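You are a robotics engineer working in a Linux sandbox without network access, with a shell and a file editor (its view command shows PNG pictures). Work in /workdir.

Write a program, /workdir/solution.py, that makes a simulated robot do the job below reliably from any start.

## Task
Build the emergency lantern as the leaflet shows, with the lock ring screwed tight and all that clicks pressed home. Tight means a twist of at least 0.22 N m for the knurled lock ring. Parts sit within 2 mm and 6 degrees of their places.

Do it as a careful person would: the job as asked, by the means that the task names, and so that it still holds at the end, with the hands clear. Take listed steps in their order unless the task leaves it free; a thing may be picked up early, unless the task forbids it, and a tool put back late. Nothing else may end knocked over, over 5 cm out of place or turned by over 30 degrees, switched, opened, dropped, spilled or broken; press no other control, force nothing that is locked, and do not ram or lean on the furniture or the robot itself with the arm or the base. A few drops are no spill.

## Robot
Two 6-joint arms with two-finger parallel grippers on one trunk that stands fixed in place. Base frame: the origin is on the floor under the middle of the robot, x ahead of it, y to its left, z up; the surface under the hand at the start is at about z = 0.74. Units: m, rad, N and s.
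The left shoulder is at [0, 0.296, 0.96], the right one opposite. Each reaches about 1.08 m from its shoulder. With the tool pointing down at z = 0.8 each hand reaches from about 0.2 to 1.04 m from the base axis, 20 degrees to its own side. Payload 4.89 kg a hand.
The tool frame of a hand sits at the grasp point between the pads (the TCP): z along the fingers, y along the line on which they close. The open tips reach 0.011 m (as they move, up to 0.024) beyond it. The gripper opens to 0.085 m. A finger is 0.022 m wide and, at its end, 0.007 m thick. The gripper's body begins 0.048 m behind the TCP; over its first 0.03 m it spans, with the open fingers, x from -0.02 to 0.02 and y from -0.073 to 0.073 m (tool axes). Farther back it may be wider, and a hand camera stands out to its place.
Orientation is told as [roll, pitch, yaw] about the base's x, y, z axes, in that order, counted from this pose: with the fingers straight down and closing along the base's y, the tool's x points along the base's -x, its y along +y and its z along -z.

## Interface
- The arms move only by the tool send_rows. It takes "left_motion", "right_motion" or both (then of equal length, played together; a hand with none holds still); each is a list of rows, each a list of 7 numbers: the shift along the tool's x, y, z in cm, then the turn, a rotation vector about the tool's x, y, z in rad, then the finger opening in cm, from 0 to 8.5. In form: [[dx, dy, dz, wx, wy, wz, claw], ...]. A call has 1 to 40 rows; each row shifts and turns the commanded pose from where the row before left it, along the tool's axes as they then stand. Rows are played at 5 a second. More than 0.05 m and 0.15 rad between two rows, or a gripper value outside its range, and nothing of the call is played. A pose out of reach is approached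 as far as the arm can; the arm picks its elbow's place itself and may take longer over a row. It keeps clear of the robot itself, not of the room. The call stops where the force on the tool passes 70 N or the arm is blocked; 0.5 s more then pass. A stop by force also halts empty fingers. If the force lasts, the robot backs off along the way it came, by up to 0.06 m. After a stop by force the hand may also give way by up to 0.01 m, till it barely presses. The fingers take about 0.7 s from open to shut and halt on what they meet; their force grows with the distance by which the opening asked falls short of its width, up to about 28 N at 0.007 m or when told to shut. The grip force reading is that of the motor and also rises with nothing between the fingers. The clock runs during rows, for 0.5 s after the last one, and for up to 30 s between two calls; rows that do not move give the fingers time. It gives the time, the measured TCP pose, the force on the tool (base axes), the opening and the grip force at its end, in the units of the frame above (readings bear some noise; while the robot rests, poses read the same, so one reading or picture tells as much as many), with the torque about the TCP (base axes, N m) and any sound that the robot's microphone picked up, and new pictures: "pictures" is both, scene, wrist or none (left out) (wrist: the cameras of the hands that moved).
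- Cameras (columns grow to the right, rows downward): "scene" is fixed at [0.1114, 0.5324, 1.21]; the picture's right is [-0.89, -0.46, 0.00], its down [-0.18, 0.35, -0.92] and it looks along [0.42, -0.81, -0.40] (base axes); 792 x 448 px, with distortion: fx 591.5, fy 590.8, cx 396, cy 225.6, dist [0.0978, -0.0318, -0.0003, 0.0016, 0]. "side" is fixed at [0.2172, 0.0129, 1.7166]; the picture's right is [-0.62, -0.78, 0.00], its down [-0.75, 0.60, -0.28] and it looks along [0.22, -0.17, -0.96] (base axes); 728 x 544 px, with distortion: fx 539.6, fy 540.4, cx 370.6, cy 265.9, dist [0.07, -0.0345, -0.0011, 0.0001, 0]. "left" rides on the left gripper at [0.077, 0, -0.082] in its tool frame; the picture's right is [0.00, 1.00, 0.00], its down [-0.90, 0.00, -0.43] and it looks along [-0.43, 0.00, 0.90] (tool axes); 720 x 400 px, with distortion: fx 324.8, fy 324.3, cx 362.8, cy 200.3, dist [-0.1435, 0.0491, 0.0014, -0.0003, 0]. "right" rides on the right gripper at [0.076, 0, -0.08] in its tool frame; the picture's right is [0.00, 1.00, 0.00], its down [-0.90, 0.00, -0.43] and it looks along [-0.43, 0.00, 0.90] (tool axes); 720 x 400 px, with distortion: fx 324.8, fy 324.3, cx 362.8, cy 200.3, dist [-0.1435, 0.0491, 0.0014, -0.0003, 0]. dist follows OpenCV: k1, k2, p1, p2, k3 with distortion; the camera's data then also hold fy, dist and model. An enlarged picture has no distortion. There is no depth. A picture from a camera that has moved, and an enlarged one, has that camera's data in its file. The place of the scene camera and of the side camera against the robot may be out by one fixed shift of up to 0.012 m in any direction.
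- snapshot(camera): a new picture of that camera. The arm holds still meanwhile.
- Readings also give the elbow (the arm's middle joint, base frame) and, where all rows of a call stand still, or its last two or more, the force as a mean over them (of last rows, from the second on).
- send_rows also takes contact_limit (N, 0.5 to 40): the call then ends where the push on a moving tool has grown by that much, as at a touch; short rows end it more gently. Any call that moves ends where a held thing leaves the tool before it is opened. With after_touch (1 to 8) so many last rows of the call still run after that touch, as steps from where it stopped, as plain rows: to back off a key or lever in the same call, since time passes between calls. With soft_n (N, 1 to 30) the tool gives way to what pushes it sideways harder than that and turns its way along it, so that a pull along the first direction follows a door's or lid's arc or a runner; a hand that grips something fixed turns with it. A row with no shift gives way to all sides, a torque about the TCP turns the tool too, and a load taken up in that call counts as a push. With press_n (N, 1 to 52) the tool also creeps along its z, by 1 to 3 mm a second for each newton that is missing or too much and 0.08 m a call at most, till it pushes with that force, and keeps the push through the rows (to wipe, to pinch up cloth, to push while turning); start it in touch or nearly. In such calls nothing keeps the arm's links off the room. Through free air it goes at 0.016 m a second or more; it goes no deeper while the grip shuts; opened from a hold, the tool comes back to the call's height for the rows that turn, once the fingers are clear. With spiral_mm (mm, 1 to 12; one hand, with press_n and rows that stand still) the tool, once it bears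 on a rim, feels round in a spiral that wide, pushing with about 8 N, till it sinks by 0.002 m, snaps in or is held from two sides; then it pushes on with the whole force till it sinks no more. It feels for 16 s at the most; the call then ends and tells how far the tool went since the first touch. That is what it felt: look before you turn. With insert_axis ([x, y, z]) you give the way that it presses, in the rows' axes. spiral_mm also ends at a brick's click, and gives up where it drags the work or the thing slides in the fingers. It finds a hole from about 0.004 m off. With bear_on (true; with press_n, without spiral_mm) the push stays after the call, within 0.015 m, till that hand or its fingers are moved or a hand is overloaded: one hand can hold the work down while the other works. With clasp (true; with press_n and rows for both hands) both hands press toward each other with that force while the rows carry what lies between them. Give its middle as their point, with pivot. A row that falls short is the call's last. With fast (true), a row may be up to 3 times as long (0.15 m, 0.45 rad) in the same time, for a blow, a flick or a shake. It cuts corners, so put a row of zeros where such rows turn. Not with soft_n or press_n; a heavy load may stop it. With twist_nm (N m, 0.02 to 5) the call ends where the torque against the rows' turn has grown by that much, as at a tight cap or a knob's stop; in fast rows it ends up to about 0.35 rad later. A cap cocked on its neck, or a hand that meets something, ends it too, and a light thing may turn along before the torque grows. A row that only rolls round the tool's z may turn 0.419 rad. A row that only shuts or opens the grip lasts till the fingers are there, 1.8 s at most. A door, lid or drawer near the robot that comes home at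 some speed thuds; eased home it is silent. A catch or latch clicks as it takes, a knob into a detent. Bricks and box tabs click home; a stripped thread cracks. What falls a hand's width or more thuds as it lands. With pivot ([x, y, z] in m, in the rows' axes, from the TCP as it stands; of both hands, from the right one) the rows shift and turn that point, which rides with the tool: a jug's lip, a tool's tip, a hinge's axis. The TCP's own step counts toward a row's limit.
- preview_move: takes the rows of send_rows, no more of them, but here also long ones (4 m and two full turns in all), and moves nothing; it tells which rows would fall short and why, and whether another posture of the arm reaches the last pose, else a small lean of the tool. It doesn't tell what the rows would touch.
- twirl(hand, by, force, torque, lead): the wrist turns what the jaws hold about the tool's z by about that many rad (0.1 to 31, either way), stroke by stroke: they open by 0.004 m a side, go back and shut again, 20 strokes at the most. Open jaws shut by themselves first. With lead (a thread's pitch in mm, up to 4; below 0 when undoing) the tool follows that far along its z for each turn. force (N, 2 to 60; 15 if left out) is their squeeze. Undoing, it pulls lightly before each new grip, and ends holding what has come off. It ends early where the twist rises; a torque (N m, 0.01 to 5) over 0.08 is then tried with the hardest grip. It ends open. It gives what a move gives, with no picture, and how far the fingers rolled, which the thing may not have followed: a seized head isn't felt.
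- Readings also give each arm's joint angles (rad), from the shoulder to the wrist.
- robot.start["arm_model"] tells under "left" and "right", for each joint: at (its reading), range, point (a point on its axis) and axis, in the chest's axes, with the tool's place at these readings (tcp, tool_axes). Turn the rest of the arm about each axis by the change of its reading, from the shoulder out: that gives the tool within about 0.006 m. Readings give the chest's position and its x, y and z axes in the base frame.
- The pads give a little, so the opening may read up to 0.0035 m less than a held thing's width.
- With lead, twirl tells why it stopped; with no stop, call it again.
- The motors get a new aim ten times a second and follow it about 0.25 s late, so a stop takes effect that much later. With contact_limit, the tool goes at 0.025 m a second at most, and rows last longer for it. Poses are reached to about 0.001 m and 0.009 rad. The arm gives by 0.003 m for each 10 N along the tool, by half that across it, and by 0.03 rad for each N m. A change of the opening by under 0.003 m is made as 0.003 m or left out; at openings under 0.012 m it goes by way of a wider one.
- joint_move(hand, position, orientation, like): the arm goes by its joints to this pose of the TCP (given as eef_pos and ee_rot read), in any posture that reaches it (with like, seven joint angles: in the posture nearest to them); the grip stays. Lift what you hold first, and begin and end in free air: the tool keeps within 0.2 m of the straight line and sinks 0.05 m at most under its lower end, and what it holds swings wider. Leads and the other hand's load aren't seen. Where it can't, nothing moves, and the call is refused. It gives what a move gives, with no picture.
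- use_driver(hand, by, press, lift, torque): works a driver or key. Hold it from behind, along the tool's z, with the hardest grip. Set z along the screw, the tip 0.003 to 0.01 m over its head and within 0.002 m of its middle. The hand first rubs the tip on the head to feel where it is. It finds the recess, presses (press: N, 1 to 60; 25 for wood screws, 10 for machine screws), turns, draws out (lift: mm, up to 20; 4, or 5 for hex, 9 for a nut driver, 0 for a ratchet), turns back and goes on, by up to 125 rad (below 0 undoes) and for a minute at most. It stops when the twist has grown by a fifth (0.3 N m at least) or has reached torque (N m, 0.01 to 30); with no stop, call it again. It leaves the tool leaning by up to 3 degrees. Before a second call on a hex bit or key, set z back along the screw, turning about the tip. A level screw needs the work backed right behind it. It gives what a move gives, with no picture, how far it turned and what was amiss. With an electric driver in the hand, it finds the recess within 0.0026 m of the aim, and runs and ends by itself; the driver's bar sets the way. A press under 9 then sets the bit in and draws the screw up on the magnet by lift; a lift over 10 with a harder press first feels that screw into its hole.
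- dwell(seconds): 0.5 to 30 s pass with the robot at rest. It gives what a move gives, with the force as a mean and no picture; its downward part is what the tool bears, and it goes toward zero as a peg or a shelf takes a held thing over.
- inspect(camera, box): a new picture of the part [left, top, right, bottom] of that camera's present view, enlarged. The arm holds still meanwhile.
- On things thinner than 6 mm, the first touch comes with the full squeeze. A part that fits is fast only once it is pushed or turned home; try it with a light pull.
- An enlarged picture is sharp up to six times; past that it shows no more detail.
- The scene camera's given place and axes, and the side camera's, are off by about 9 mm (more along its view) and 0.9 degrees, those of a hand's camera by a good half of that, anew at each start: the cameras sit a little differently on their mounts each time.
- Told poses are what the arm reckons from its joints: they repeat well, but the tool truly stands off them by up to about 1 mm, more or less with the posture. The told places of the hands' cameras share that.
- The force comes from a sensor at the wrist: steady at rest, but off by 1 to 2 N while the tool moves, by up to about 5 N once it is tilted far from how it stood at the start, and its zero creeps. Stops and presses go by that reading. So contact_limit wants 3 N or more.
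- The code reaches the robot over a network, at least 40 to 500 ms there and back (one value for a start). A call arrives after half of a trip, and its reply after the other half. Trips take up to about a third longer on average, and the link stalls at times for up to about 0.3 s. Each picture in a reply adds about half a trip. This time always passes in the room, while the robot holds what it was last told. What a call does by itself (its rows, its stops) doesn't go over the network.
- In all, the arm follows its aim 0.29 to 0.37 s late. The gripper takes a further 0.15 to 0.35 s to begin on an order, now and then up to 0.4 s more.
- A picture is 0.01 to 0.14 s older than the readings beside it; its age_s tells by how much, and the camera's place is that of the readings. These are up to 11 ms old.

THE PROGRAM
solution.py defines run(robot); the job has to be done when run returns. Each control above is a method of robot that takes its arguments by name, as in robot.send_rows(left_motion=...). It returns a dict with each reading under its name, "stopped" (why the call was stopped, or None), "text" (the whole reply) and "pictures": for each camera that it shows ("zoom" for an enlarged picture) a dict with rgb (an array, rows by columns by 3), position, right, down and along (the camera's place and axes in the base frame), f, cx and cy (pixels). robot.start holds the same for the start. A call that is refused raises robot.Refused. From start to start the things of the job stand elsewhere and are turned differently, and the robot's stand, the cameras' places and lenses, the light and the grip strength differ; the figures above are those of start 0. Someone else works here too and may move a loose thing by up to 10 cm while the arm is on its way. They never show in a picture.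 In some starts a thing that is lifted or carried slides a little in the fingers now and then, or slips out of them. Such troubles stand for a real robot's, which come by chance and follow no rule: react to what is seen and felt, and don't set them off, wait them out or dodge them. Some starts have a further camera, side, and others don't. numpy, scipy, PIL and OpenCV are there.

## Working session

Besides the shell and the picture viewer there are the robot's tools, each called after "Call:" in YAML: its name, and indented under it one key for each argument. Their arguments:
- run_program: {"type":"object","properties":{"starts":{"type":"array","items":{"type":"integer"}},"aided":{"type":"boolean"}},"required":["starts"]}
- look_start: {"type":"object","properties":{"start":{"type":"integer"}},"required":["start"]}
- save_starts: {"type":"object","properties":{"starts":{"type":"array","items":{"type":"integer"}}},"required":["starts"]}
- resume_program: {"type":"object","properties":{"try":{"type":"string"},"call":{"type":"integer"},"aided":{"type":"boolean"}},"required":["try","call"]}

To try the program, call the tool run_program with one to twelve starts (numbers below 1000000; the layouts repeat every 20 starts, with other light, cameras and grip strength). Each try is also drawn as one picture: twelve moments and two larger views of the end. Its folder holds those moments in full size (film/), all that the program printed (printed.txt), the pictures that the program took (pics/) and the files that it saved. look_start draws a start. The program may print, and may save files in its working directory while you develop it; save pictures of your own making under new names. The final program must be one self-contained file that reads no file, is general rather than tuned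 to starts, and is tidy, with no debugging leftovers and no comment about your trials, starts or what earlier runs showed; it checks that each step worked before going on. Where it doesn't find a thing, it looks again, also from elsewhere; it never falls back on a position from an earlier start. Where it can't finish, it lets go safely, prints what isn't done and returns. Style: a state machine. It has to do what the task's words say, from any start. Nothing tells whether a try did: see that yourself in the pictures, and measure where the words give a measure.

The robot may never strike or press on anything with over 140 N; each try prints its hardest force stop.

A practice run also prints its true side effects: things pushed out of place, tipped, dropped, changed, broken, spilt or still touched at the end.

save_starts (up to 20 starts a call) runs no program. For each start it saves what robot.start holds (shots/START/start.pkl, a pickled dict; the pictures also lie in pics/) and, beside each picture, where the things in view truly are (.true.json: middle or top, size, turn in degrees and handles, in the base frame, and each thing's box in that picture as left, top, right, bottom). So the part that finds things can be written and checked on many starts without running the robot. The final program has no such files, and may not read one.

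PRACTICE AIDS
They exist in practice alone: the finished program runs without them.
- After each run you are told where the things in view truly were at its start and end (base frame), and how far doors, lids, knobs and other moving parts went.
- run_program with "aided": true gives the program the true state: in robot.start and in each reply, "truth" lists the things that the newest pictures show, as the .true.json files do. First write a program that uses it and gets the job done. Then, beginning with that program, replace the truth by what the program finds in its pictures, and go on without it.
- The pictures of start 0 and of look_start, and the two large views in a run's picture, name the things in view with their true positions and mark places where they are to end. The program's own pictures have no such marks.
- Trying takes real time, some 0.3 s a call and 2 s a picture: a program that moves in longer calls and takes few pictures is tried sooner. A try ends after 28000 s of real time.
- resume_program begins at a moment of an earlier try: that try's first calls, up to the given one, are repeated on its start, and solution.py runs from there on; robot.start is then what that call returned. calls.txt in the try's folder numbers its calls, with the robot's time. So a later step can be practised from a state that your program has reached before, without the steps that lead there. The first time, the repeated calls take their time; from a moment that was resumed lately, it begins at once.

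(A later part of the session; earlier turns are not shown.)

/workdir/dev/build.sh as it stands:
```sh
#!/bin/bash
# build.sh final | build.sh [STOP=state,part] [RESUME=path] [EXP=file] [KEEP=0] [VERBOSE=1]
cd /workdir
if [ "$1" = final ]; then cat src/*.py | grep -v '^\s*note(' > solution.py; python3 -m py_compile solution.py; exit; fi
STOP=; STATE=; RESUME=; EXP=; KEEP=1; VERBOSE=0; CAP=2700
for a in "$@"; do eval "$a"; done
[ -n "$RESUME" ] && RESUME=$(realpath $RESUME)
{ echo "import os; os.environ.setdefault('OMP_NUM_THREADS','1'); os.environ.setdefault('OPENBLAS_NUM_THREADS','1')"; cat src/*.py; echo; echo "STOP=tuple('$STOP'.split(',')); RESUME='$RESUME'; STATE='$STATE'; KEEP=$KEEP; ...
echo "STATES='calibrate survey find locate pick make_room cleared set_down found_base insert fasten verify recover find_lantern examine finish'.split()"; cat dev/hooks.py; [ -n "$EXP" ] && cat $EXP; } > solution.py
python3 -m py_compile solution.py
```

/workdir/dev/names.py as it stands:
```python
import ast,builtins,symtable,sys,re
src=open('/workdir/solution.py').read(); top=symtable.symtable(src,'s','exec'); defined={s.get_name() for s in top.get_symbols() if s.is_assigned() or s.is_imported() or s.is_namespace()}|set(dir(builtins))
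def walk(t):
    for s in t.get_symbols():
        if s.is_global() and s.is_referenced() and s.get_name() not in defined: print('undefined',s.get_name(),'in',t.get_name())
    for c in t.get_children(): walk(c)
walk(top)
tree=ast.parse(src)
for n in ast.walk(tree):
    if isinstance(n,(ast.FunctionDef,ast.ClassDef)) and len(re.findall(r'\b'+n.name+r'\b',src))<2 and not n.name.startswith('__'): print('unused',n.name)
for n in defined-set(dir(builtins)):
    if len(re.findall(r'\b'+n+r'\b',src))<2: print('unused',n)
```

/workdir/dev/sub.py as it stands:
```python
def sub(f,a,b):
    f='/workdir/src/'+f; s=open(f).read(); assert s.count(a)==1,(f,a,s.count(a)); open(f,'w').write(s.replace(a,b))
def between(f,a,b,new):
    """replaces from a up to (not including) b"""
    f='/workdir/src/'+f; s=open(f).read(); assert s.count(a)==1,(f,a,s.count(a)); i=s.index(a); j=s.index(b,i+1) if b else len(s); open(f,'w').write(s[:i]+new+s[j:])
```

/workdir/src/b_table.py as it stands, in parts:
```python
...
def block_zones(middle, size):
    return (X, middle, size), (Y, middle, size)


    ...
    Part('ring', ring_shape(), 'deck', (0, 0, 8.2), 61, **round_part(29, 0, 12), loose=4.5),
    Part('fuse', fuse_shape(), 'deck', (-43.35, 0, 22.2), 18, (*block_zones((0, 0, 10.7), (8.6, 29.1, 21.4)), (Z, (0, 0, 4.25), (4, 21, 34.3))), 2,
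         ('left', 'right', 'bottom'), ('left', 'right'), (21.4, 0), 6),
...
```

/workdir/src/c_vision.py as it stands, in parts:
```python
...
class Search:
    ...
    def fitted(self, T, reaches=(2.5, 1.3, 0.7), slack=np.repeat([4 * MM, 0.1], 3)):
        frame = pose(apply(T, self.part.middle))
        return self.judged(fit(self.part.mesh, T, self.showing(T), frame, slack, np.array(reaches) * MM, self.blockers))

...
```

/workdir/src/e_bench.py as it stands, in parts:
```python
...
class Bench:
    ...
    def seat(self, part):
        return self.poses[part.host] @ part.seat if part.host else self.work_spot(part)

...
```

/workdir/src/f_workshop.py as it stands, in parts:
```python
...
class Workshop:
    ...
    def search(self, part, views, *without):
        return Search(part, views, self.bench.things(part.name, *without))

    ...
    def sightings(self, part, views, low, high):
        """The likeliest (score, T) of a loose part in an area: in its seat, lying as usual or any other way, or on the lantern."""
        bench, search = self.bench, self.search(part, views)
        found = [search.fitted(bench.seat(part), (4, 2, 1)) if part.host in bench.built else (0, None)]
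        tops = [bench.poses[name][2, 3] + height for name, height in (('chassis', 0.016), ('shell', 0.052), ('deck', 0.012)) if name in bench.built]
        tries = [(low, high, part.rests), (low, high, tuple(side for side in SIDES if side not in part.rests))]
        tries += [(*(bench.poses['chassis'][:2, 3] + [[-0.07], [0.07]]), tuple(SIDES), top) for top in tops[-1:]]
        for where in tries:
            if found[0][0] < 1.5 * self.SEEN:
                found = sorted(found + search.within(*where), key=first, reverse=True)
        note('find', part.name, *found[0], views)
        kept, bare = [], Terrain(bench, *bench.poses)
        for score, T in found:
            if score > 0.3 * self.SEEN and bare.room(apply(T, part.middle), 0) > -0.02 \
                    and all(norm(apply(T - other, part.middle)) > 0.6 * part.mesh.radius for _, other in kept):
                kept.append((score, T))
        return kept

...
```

```bash
cd /workdir; cat > /tmp/ed5.py <<'E'
exec(open('/workdir/dev/sub.py').read())
sub('f_workshop.py',"""        found = [search.fitted(bench.seat(part), (4, 2, 1)) if part.host in bench.built else (0, None)]
""","""        seated = [search.fitted(bench.seat(part), (4, 2, 1))] if part.host in bench.built else []
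        found = [sighting for sighting in seated if sighting[0] > self.SEEN] + [(0, None)]
""")
E
python3 /tmp/ed5.py; awk -F'[][]' '$2>=676 && $2<=800' runs/028_start60/log.txt | grep -v "outline\|==" | cut -c1-160; grep -B1 -A4 "plan .* w 3[4-9]\|plan .* w 4" runs/028_start6[1-9]/log.txt runs/026*/log.txt | grep -A5 "pick fuse" | grep "plan\|closed" | cut -c1-190
```

```text
[679] refit deck 0.60 moved [1.2 0.3 -0.3 0 0 1.6] terr [0 0 4] tilt 0/0 yaw 2/2.0
[679] seated ring 0.54 moved [-0.2 0.3 -0.1 0.1 0.2 0] terr [0 1 1] tilt 0/0 yaw -73/-128.0
[679] free ring 0.69 moved [-0.2 0.3 -0.1 0.1 0.2 0] terr [0 1 1] tilt 0/0 yaw -73/-128.0
[686] locate fuse 0.77  terr [0 0 1] tilt 90/90 yaw 57/-76.0
[686] plan right regrip cost 8.8 w 34 gap 2/7 tilt 15/15 grip [-22.9   0.4   4.2]
[688] refit fuse 0.87 moved [0.2 0.1 0 0 0 0.4] terr [1 0 1] tilt 90/90 yaw 57/-76.0
[690] reach off [0.3 -0.8 0.2] [-0.2 0.2 -0.1] F [1 1 1] w 39.3 
[691] closed off [0.3 -0.7 1.3] [0.1 -0.4 -0.1] F [0 0 2] w 21.6 
[691] PRINT pick: the fingers did not close on the fuse
[702] find fuse 0.79  terr [1 0 0] tilt 92/90 yaw 159/-67.0
[708] locate fuse 0.81  terr [0 0 1] tilt 90/90 yaw -9/-67.0
[714] locate fuse 0.83  terr [0 0 1] tilt 90/90 yaw -154/-67.0
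[714] plan right regrip cost 11.5 w 34 gap 4/4 tilt 15/15 grip [22.4 -3.8  4.3]
[716] refit fuse 0.81 moved [0.1 0.5 0 0 0 0.3] terr [0 1 1] tilt 90/90 yaw -154/-67.0
[720] reach off [0.6 0 0.3] [0 -0.1 0] F [1 0 1] w 42.4 
[721] closed off [0.8 0.1 1.8] [-0.1 -0.2 -0.1] F [0 0 4] w 21.6 
[721] PRINT pick: the fingers did not close on the fuse
[732] find fuse 0.75  terr [1 0 0] tilt 91/90 yaw -58/-71.0
[738] locate fuse 0.80  terr [1 0 1] tilt 90/90 yaw 172/-71.0
[744] locate fuse 0.82  terr [0 0 1] tilt 90/90 yaw -159/-71.0
[744] plan right shift cost 2.1 w 34 gap 4/4 tilt 7/8 grip [21.8  6.9  4.2]
[746] refit fuse 0.30 moved [-0.1 -0.2 0 0 0 0.6] terr [0 0 1] tilt 90/90 yaw -158/-71.0
[748] reach off [0.3 0.1 -0.1] [0 0 -0.2] F [1 0 1] w 42.4 
[749] closed off [0.2 0.3 1.1] [0 -0.1 -0.2] F [0 1 3] w 23.1 
[750] taken fuse 0.00  terr [-5 3 0] tilt 90/70 yaw -166/14.0
[753] imprint 0.63 0.63 0.0px [0. 0. 0.] 0.0
[753] held fuse 0.00  terr [-6 2 0] tilt 90/70 yaw -159/14.0
[755] imprint 0.62 0.62 0.9px [-0.1  0.  -0.1] 0.0
[755] held fuse 0.00  terr [1 7 0] tilt 90/70 yaw 46/-59.0
[759] down off [-0.4 -0.2 2.6] [-0.1 0.1 0.2] F [1 1 1] w 23.1 TOUCH
[770] find fuse 0.73  terr [1 0 0] tilt 94/90 yaw 99/-77.0
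[776] locate fuse 0.83  terr [1 0 1] tilt 90/90 yaw -82/-77.0
[783] locate fuse 0.84  terr [1 0 1] tilt 90/90 yaw 129/-77.0
[783] plan right fit cost 3.6 w 29 gap 4/7 tilt 60/30 grip [17.7  0.  30.1]
[785] refit fuse 0.64 moved [-0.4 0.3 0 0 0 0.1] terr [0 0 1] tilt 90/90 yaw 130/-77.0
[788] reach off [-0.2 0.1 0.6] [0.1 0 -0.2] F [2 -2 0] w 37.6 
[789] closed off [-0.3 0.1 0.5] [0.1 0 -0.2] F [3 -2 0] w 29.3 
[790] taken fuse 0.00  terr [0 0 1] tilt 90/90 yaw 128/-65.0
[793] imprint 0.82 0.82 0.0px [0. 0. 0.] 0.0
[793] grip fuse 0.76 moved [-0.1 -0.2 0 0 -0.2 0] terr [1 0 1] tilt 90/90 yaw -118/-46.0
[793] held fuse 0.00  terr [1 0 1] tilt 90/90 yaw -118/-46.0
[793] shown [ 2 72  0 71 22 84 54 20 80 58 61 79]
[795] refit deck 0.31 moved [-0.5 0 0.4 0 0 0.2] terr [0 1 4] tilt 0/0 yaw 2/2.0
[796] imprint 0.65 0.65 0.0px [0. 0. 0.] 0.0
[796] held fuse 0.00  terr [1 0 0] tilt 0/0 yaw -178/-178.0
[799] imprint 0.61 0.61 0.0px [0. 0. 0.] 0.0
[799] held fuse 0.00  terr [0 0 0] tilt 0/0 yaw -178/-178.0
[799] aim off [-0.1 0.1 22.7] [0 -0.1 0.3] F [0 0 0] w 29.3 
[800] push off [0 0 2.2] [0 -0.1 0.1] F [0 0 1] w 29.3 TOUCH 5
runs/028_start68/log.txt:[634] plan right shift cost 3.9 w 42 gap 4/4 tilt 15/15 grip [-21.5   0.9   5.8]
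runs/028_start68/log.txt-[639] closed off [0.6 0 2.2] [-0.2 -0.3 0] F [0 1 5] w 22.9 
runs/028_start68/log.txt:[668] plan right shift cost 4.8 w 36 gap 2/4 tilt 37/43 grip [-19.1  20.2   1.2]
runs/028_start68/log.txt-[674] closed off [0.7 -0.3 0.1] [-0.2 0.1 -0.1] F [0 1 0] w 34.3 
runs/026_start28/log.txt:[554] plan right shift cost 4.6 w 42 gap 2/4 tilt 15/15 grip [21.5 -0.9  5.8]
runs/026_start33/log.txt:[521] plan right shift cost 3.7 w 44 gap 4/2 tilt 23/23 grip [17.5 -3.8  6.3]
runs/026_start33/log.txt-[526] closed off [0.1 0.7 0.2] [0 -0.1 0] F [-1 1 1] w 36.7 
```

```bash
cd /workdir; cat > /tmp/ed6.py <<'E'
exec(open('/workdir/dev/sub.py').read())
sub('b_table.py',"""18, (*block_zones((0, 0, 10.7), (8.6, 29.1, 21.4)), (Z, (0, 0, 4.25), (4, 21, 34.3))), 2,""","""18, block_zones((0, 0, 10.7), (8.6, 29.1, 21.4)), 2,""")
E
python3 /tmp/ed6.py; sed -n 30,240p src/a_geometry.py; sed -n 262,312p src/c_vision.py; dev/build.sh final; python3 dev/names.py; awk '{n=length($0); h[int(n/10)]++} END{for(k=11;k<18;k++)print k*10,h[k]}' solution.py
```

```text
class Blocked(Trouble):
    """An arm has met something on a way that was thought free."""


class Missing(Trouble):
    """A part is not where it was thought to be."""

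    def __init__(self, part):
        super().__init__(f'the {part.name} is not where it was')
        self.part = part


def first(entry):
    return entry[0]


# ---------------------------------------------------------------- poses

def turn(vector):
    return cv2.Rodrigues(np.asarray(vector, float))[0]


def turn_vector(R):
    return Rotation.from_matrix(R).as_rotvec()


def pose(position=(0, 0, 0), R=np.eye(3)):
    T = np.eye(4)
    T[:3, :3], T[:3, 3] = R, position
    return T


def twist(T):
    return np.r_[T[:3, 3], turn_vector(T[:3, :3])]


def spin(angle):
    return pose(R=turn([0, 0, angle]))


def hand_down(position, yaw=0.):
    return pose(position, turn(yaw * UP) @ TOOL_DOWN)


def shifted(T, shift):
    T = T.copy()
    T[..., :3, 3] += shift
    return T


def raised(T, height):
    return shifted(T, height * UP)


def inverse(T):
    return np.linalg.inv(T)


def apply(T, points):
    return np.asarray(points) @ T[:3, :3].T + T[:3, 3]


def norm(v):
    return np.sqrt(np.einsum('...i,...i', v, v))


def unit(v):
    return v / np.maximum(norm(v), 1e-12)[..., None]


def swing(a, b):
    """The shortest turn that takes the unit vector a to b, as a rotation vector."""
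    axis = np.cross(a, b)
    if norm(axis) < 1e-9:
        return np.zeros(3) if np.dot(a, b) > 0 else np.pi * unit(np.cross(a, np.roll(a, 1) + [0, 1e-3, 0]))
    return unit(axis) * np.arctan2(norm(axis), np.dot(a, b))


def lean_and_yaw(R):
    """Splits R into a lean of its z axis and a yaw: R = turn(lean) @ turn(yaw * UP)."""
    lean = swing(UP, R[:, 2])
    level = turn(-lean) @ R
    return lean, np.arctan2(level[1, 0], level[0, 0])


def flattest(T):
    """The level direction of that axis of a pose which leans least."""
    return unit(T[:3, np.argmin(abs(T[2, :3]))] * [1, 1, 0])


def wrapped(angle):
    return (angle + np.pi) % (2 * np.pi) - np.pi


def apart(A, B):
    """The distance and the angle between two poses."""
    return norm(A[:3, 3] - B[:3, 3]), norm(turn_vector(A[:3, :3].T @ B[:3, :3]))


# ---------------------------------------------------------------- meshes

def rect(width, depth, radius=0, x=0, y=0):
    corners = []
    for k, (sx, sy) in enumerate(((1, 1), (-1, 1), (-1, -1), (1, -1))):
        for a in (np.linspace(0, np.pi / 2, 6) + k * np.pi / 2 if radius else [0]):
            corners.append((x + sx * (width / 2 - radius) + radius * np.cos(a),
                            y + sy * (depth / 2 - radius) + radius * np.sin(a)))
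    return np.array(corners)


def circle(radius, x=0, y=0, n=32):
    a = np.arange(n) * 2 * np.pi / n
    return np.stack([x + radius * np.cos(a), y + radius * np.sin(a)], 1)


def loft(*levels, capped=True):
    """A solid through a list of (outline, height)."""
    rings = [np.column_stack([outline, np.broadcast_to(z, len(outline))]) for outline, z in levels]
    if capped:
        first, last = (np.broadcast_to(r.mean(0), r.shape) for r in (rings[0], rings[-1]))
        rings = [first] + rings + [last]
    return np.array(rings)


def box(width, depth, bottom, top, x=0, y=0, radius=0):
    outline = rect(width, depth, radius, x, y)
    return loft((outline, bottom), (outline, top))


def lathe(*profile, x=0, y=0, n=32, capped=True):
    return loft(*[(circle(r, x, y, n), z) for r, z in profile], capped=capped)


def socket(outer, inner, bottom, top, floor, x=0, y=0, lead=1.2):
    wall, hole = rect(*outer, 0, x, y), rect(*inner, 0, x, y)
    mouth = rect(inner[0] + 2 * lead, inner[1] + 2 * lead, 0, x, y)
    return loft((wall, bottom), (wall, top), (mouth, top), (hole, top - lead), (hole, floor))


def facing(solid):
    """Lays a solid down so that its height points to the front (-y) and its y points up."""
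    return np.stack([solid[..., 0], -solid[..., 2], solid[..., 1]], -1)


class Mesh:
    """Solids (in millimetres), each with the tone that it shows in a picture."""

    def __init__(self, solids):
        points, quads, edges, sides, owner = [], [], [], [], []
        for k, (solid, _) in enumerate(solids):
            levels, around, _ = solid.shape
            v = np.arange(levels * around).reshape(levels, around) + sum(map(len, points))
            w = np.roll(v, -1, 1)
            f = np.arange((levels - 1) * around).reshape(-1, around) + len(owner)
            quads.append(np.stack([v[:-1], w[:-1], w[1:], v[1:]], -1).reshape(-1, 4))
            edges += [np.stack([v[:-1], w[:-1]], -1), np.stack([v[:-1], v[1:]], -1)]
            sides += [np.stack([f, np.roll(f, 1, 0)], -1), np.stack([np.roll(f, 1, 1), f], -1)]
            points.append(solid.reshape(-1, 3) * MM)
            owner += [k] * f.size
        self.tones = [tone for _, tone in solids]
        self.owner = np.array(owner)
        self.points, self.quads = np.vstack(points), np.vstack(quads)
        corners = self.points[self.quads]
        cross = np.cross(corners[:, 2] - corners[:, 0], corners[:, 3] - corners[:, 1])
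        self.areas, self.normals, self.centres = norm(cross) / 2, unit(cross), corners.mean(1)
        edges, sides = (np.vstack([a.reshape(-1, 2) for a in group]) for group in (edges, sides))
        bend = (self.normals[sides[:, 0]] * self.normals[sides[:, 1]]).sum(1)
        real = (norm(self.points[edges[:, 0]] - self.points[edges[:, 1]]) > 2e-5) & (bend < 0.9999)
        self.edges, self.sides, self.sharp = edges[real], sides[real], bend[real] < 0.85
        halves = np.vstack([self.quads[:, [0, 1, 2]], self.quads[:, [0, 2, 3]]])
        a, b, c = self.points[halves.T]
        real = norm(np.cross(b - a, c - a)) > 1e-8
        self.triangles, self.triangle_face = halves[real], np.tile(np.arange(len(self.quads)), 2)[real]
        self.middle = (self.points.min(0) + self.points.max(0)) / 2
        self.radius = norm(self.points - self.middle).max()

    def fronts(self, eye):
        return ((eye - self.centres) * self.normals).sum(1) > 0

    @lru_cache(None)
    def cloud(self, spacing=3 * MM):
        """Points all over the surface, edges and corners included."""
        found = []
        for a, b, c, d in self.points[self.quads]:
            s, t = (np.linspace(0, 1, int(np.ceil(max(norm(p), norm(q)) / spacing)) + 1)
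                    for p, q in ((b - a, c - d), (d - a, c - b)))
            s, t = s[:, None, None], t[:, None]
            found.append(((a + (b - a) * s) * (1 - t) + (d + (c - d) * s) * t).reshape(-1, 3))
        found = np.vstack(found)
        return found[np.unique(np.round(found / spacing * 2.5), axis=0, return_index=True)[1]]

    @cached_property
    def spots(self):
        """Points inside the faces that have a known tone, and the face of each."""
        weight = self.areas / np.sqrt(np.bincount(self.owner, self.areas))[self.owner]
        weight = np.cumsum(weight * np.array([tone is not None for tone in self.tones])[self.owner])
        k = np.arange(360 if weight[-1] else 0)
        face = np.searchsorted(weight, (k + 0.5) / 360 * weight[-1])
        s, t = (0.12 + 0.76 * (k[:, None] * step % 1) for step in (0.7549, 0.5698))
        a, b, c, d = self.points[self.quads[face].T]
        return (a + (b - a) * s) * (1 - t) + (d + (c - d) * s) * t, face


        around = np.array([[0, 0], [1, 0], [-1, 0], [0, 1], [0, -1]])
        own, others = (np.min([view.depths(uv + reach * step, faces) for step in around], 0)
                       for faces, reach in ((view.faces([thing]), 2.5), (view.faces(blockers), 7)))
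        kept = np.flatnonzero(own < others)
        # A slide shows at the edges that run across the picture, so those come first.
        across = unit(lookup(creases, uv[kept]))[:, 0] < 0.4
        kept = np.r_[kept[across][::across.sum() // 150 + 1], kept[~across][::(~across).sum() // (10 + min(across.sum(), 150) // 3) + 1]]
        rays = np.column_stack([(uv[kept] - view.centre) / view.f, np.ones(len(kept))])
        self.points, self.creases = apply(view.camera.mount, rays * own[kept, None]), unit(lookup(creases, uv[kept]))
        self.down = -view.tool[2, :3]

    def follow(self, view, others):
        """How the part has slid along the pads and turned between them since the last look, or None if it has not."""
        eye = inverse(view.camera.mount)
        shown = ~view.hidden(apply(eye, self.points), view.faces(others))
        down, self.down = unit((self.down - view.tool[2, :3]) * [1, 0, 1]), -view.tool[2, :3]
        if shown.sum() < max(12, 0.6 * len(shown)):
            return None
        creases, points, middle = view.creases(), self.points[shown], self.points.mean(0)

        def best_of(shifts, angles):
            """One picture tells little along the line of sight, so a short slide under the part's own weight is preferred."""
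            found, along = [], shifts @ down
            doubt = (0.008 * np.maximum(along, -3 * along) + 0.025 * norm(shifts - along[:, None] * down)) / MM
            for angle in angles:
                turned = pose(middle, turn([0, angle, 0])) @ pose(-middle)
                uv = view.pixels(np.float32(apply(eye @ turned, points)) + np.float32(shifts @ eye[:3, :3].T)[:, None])
                scores = (lookup(creases, uv) * self.creases[shown]).sum(2).mean(1)
                k = np.argmax(scores - doubt)
                found.append((scores[k] - doubt[k] - 0.7 * abs(angle), scores[k], shifts[k], angle, shifted(turned, shifts[k])))
            return max(found, key=first)[1:]

        grid, steps = np.mgrid[-30:31, :1, -30:31].reshape(3, -1).T, np.arange(-10, 11)
        unmoved = best_of(grid[abs(grid).max(1) < 3] * 0.06 * MM, [0])[0]
        _, shift, angle, _ = best_of(grid * 0.3 * MM, steps * 0.025)
        score, _, _, move = best_of(shift + grid[abs(grid).max(1) < 12] * 0.1 * MM, angle + steps * 0.004)
        pixels = norm(view.pixels(apply(eye @ move, points)) - view.pixels(apply(eye, points))).mean()
        note('imprint', f'{unmoved:.2f} {score:.2f} {pixels:.1f}px {((apply(move, middle) - middle) / MM).round(1)} {np.degrees(twist(move)[4]):.1f}')
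        if score < max(0.25, unmoved + 0.12) or pixels < 2.5:
            return None
        self.points = apply(move, self.points)
        return move


class Camera:
    """Where a hand camera truly sits, and what the table's grey looks like to it."""

    def __init__(self):
        self.mount = pose([0.0768, 0, -0.081], turn([0, -0.4467, 0]) @ turn([0, 0, np.pi / 2]))
        self.grey = np.full(3, 160.)

110 95
120 58
130 41
140 9
150 1
160 
170 
```

```bash
cd /workdir; sed -i 's/np.mgrid\[-30:31, :1, -30:31\]/np.mgrid[-30:31, :1, -30:55]/' src/c_vision.py
dev/build.sh CAP=4800; rm -rf /tmp/src_run029; cp -r src /tmp/src_run029; df -h /workdir | tail -1
```

```text
/dev/vda        252G  7.5G   74G  10% /
```

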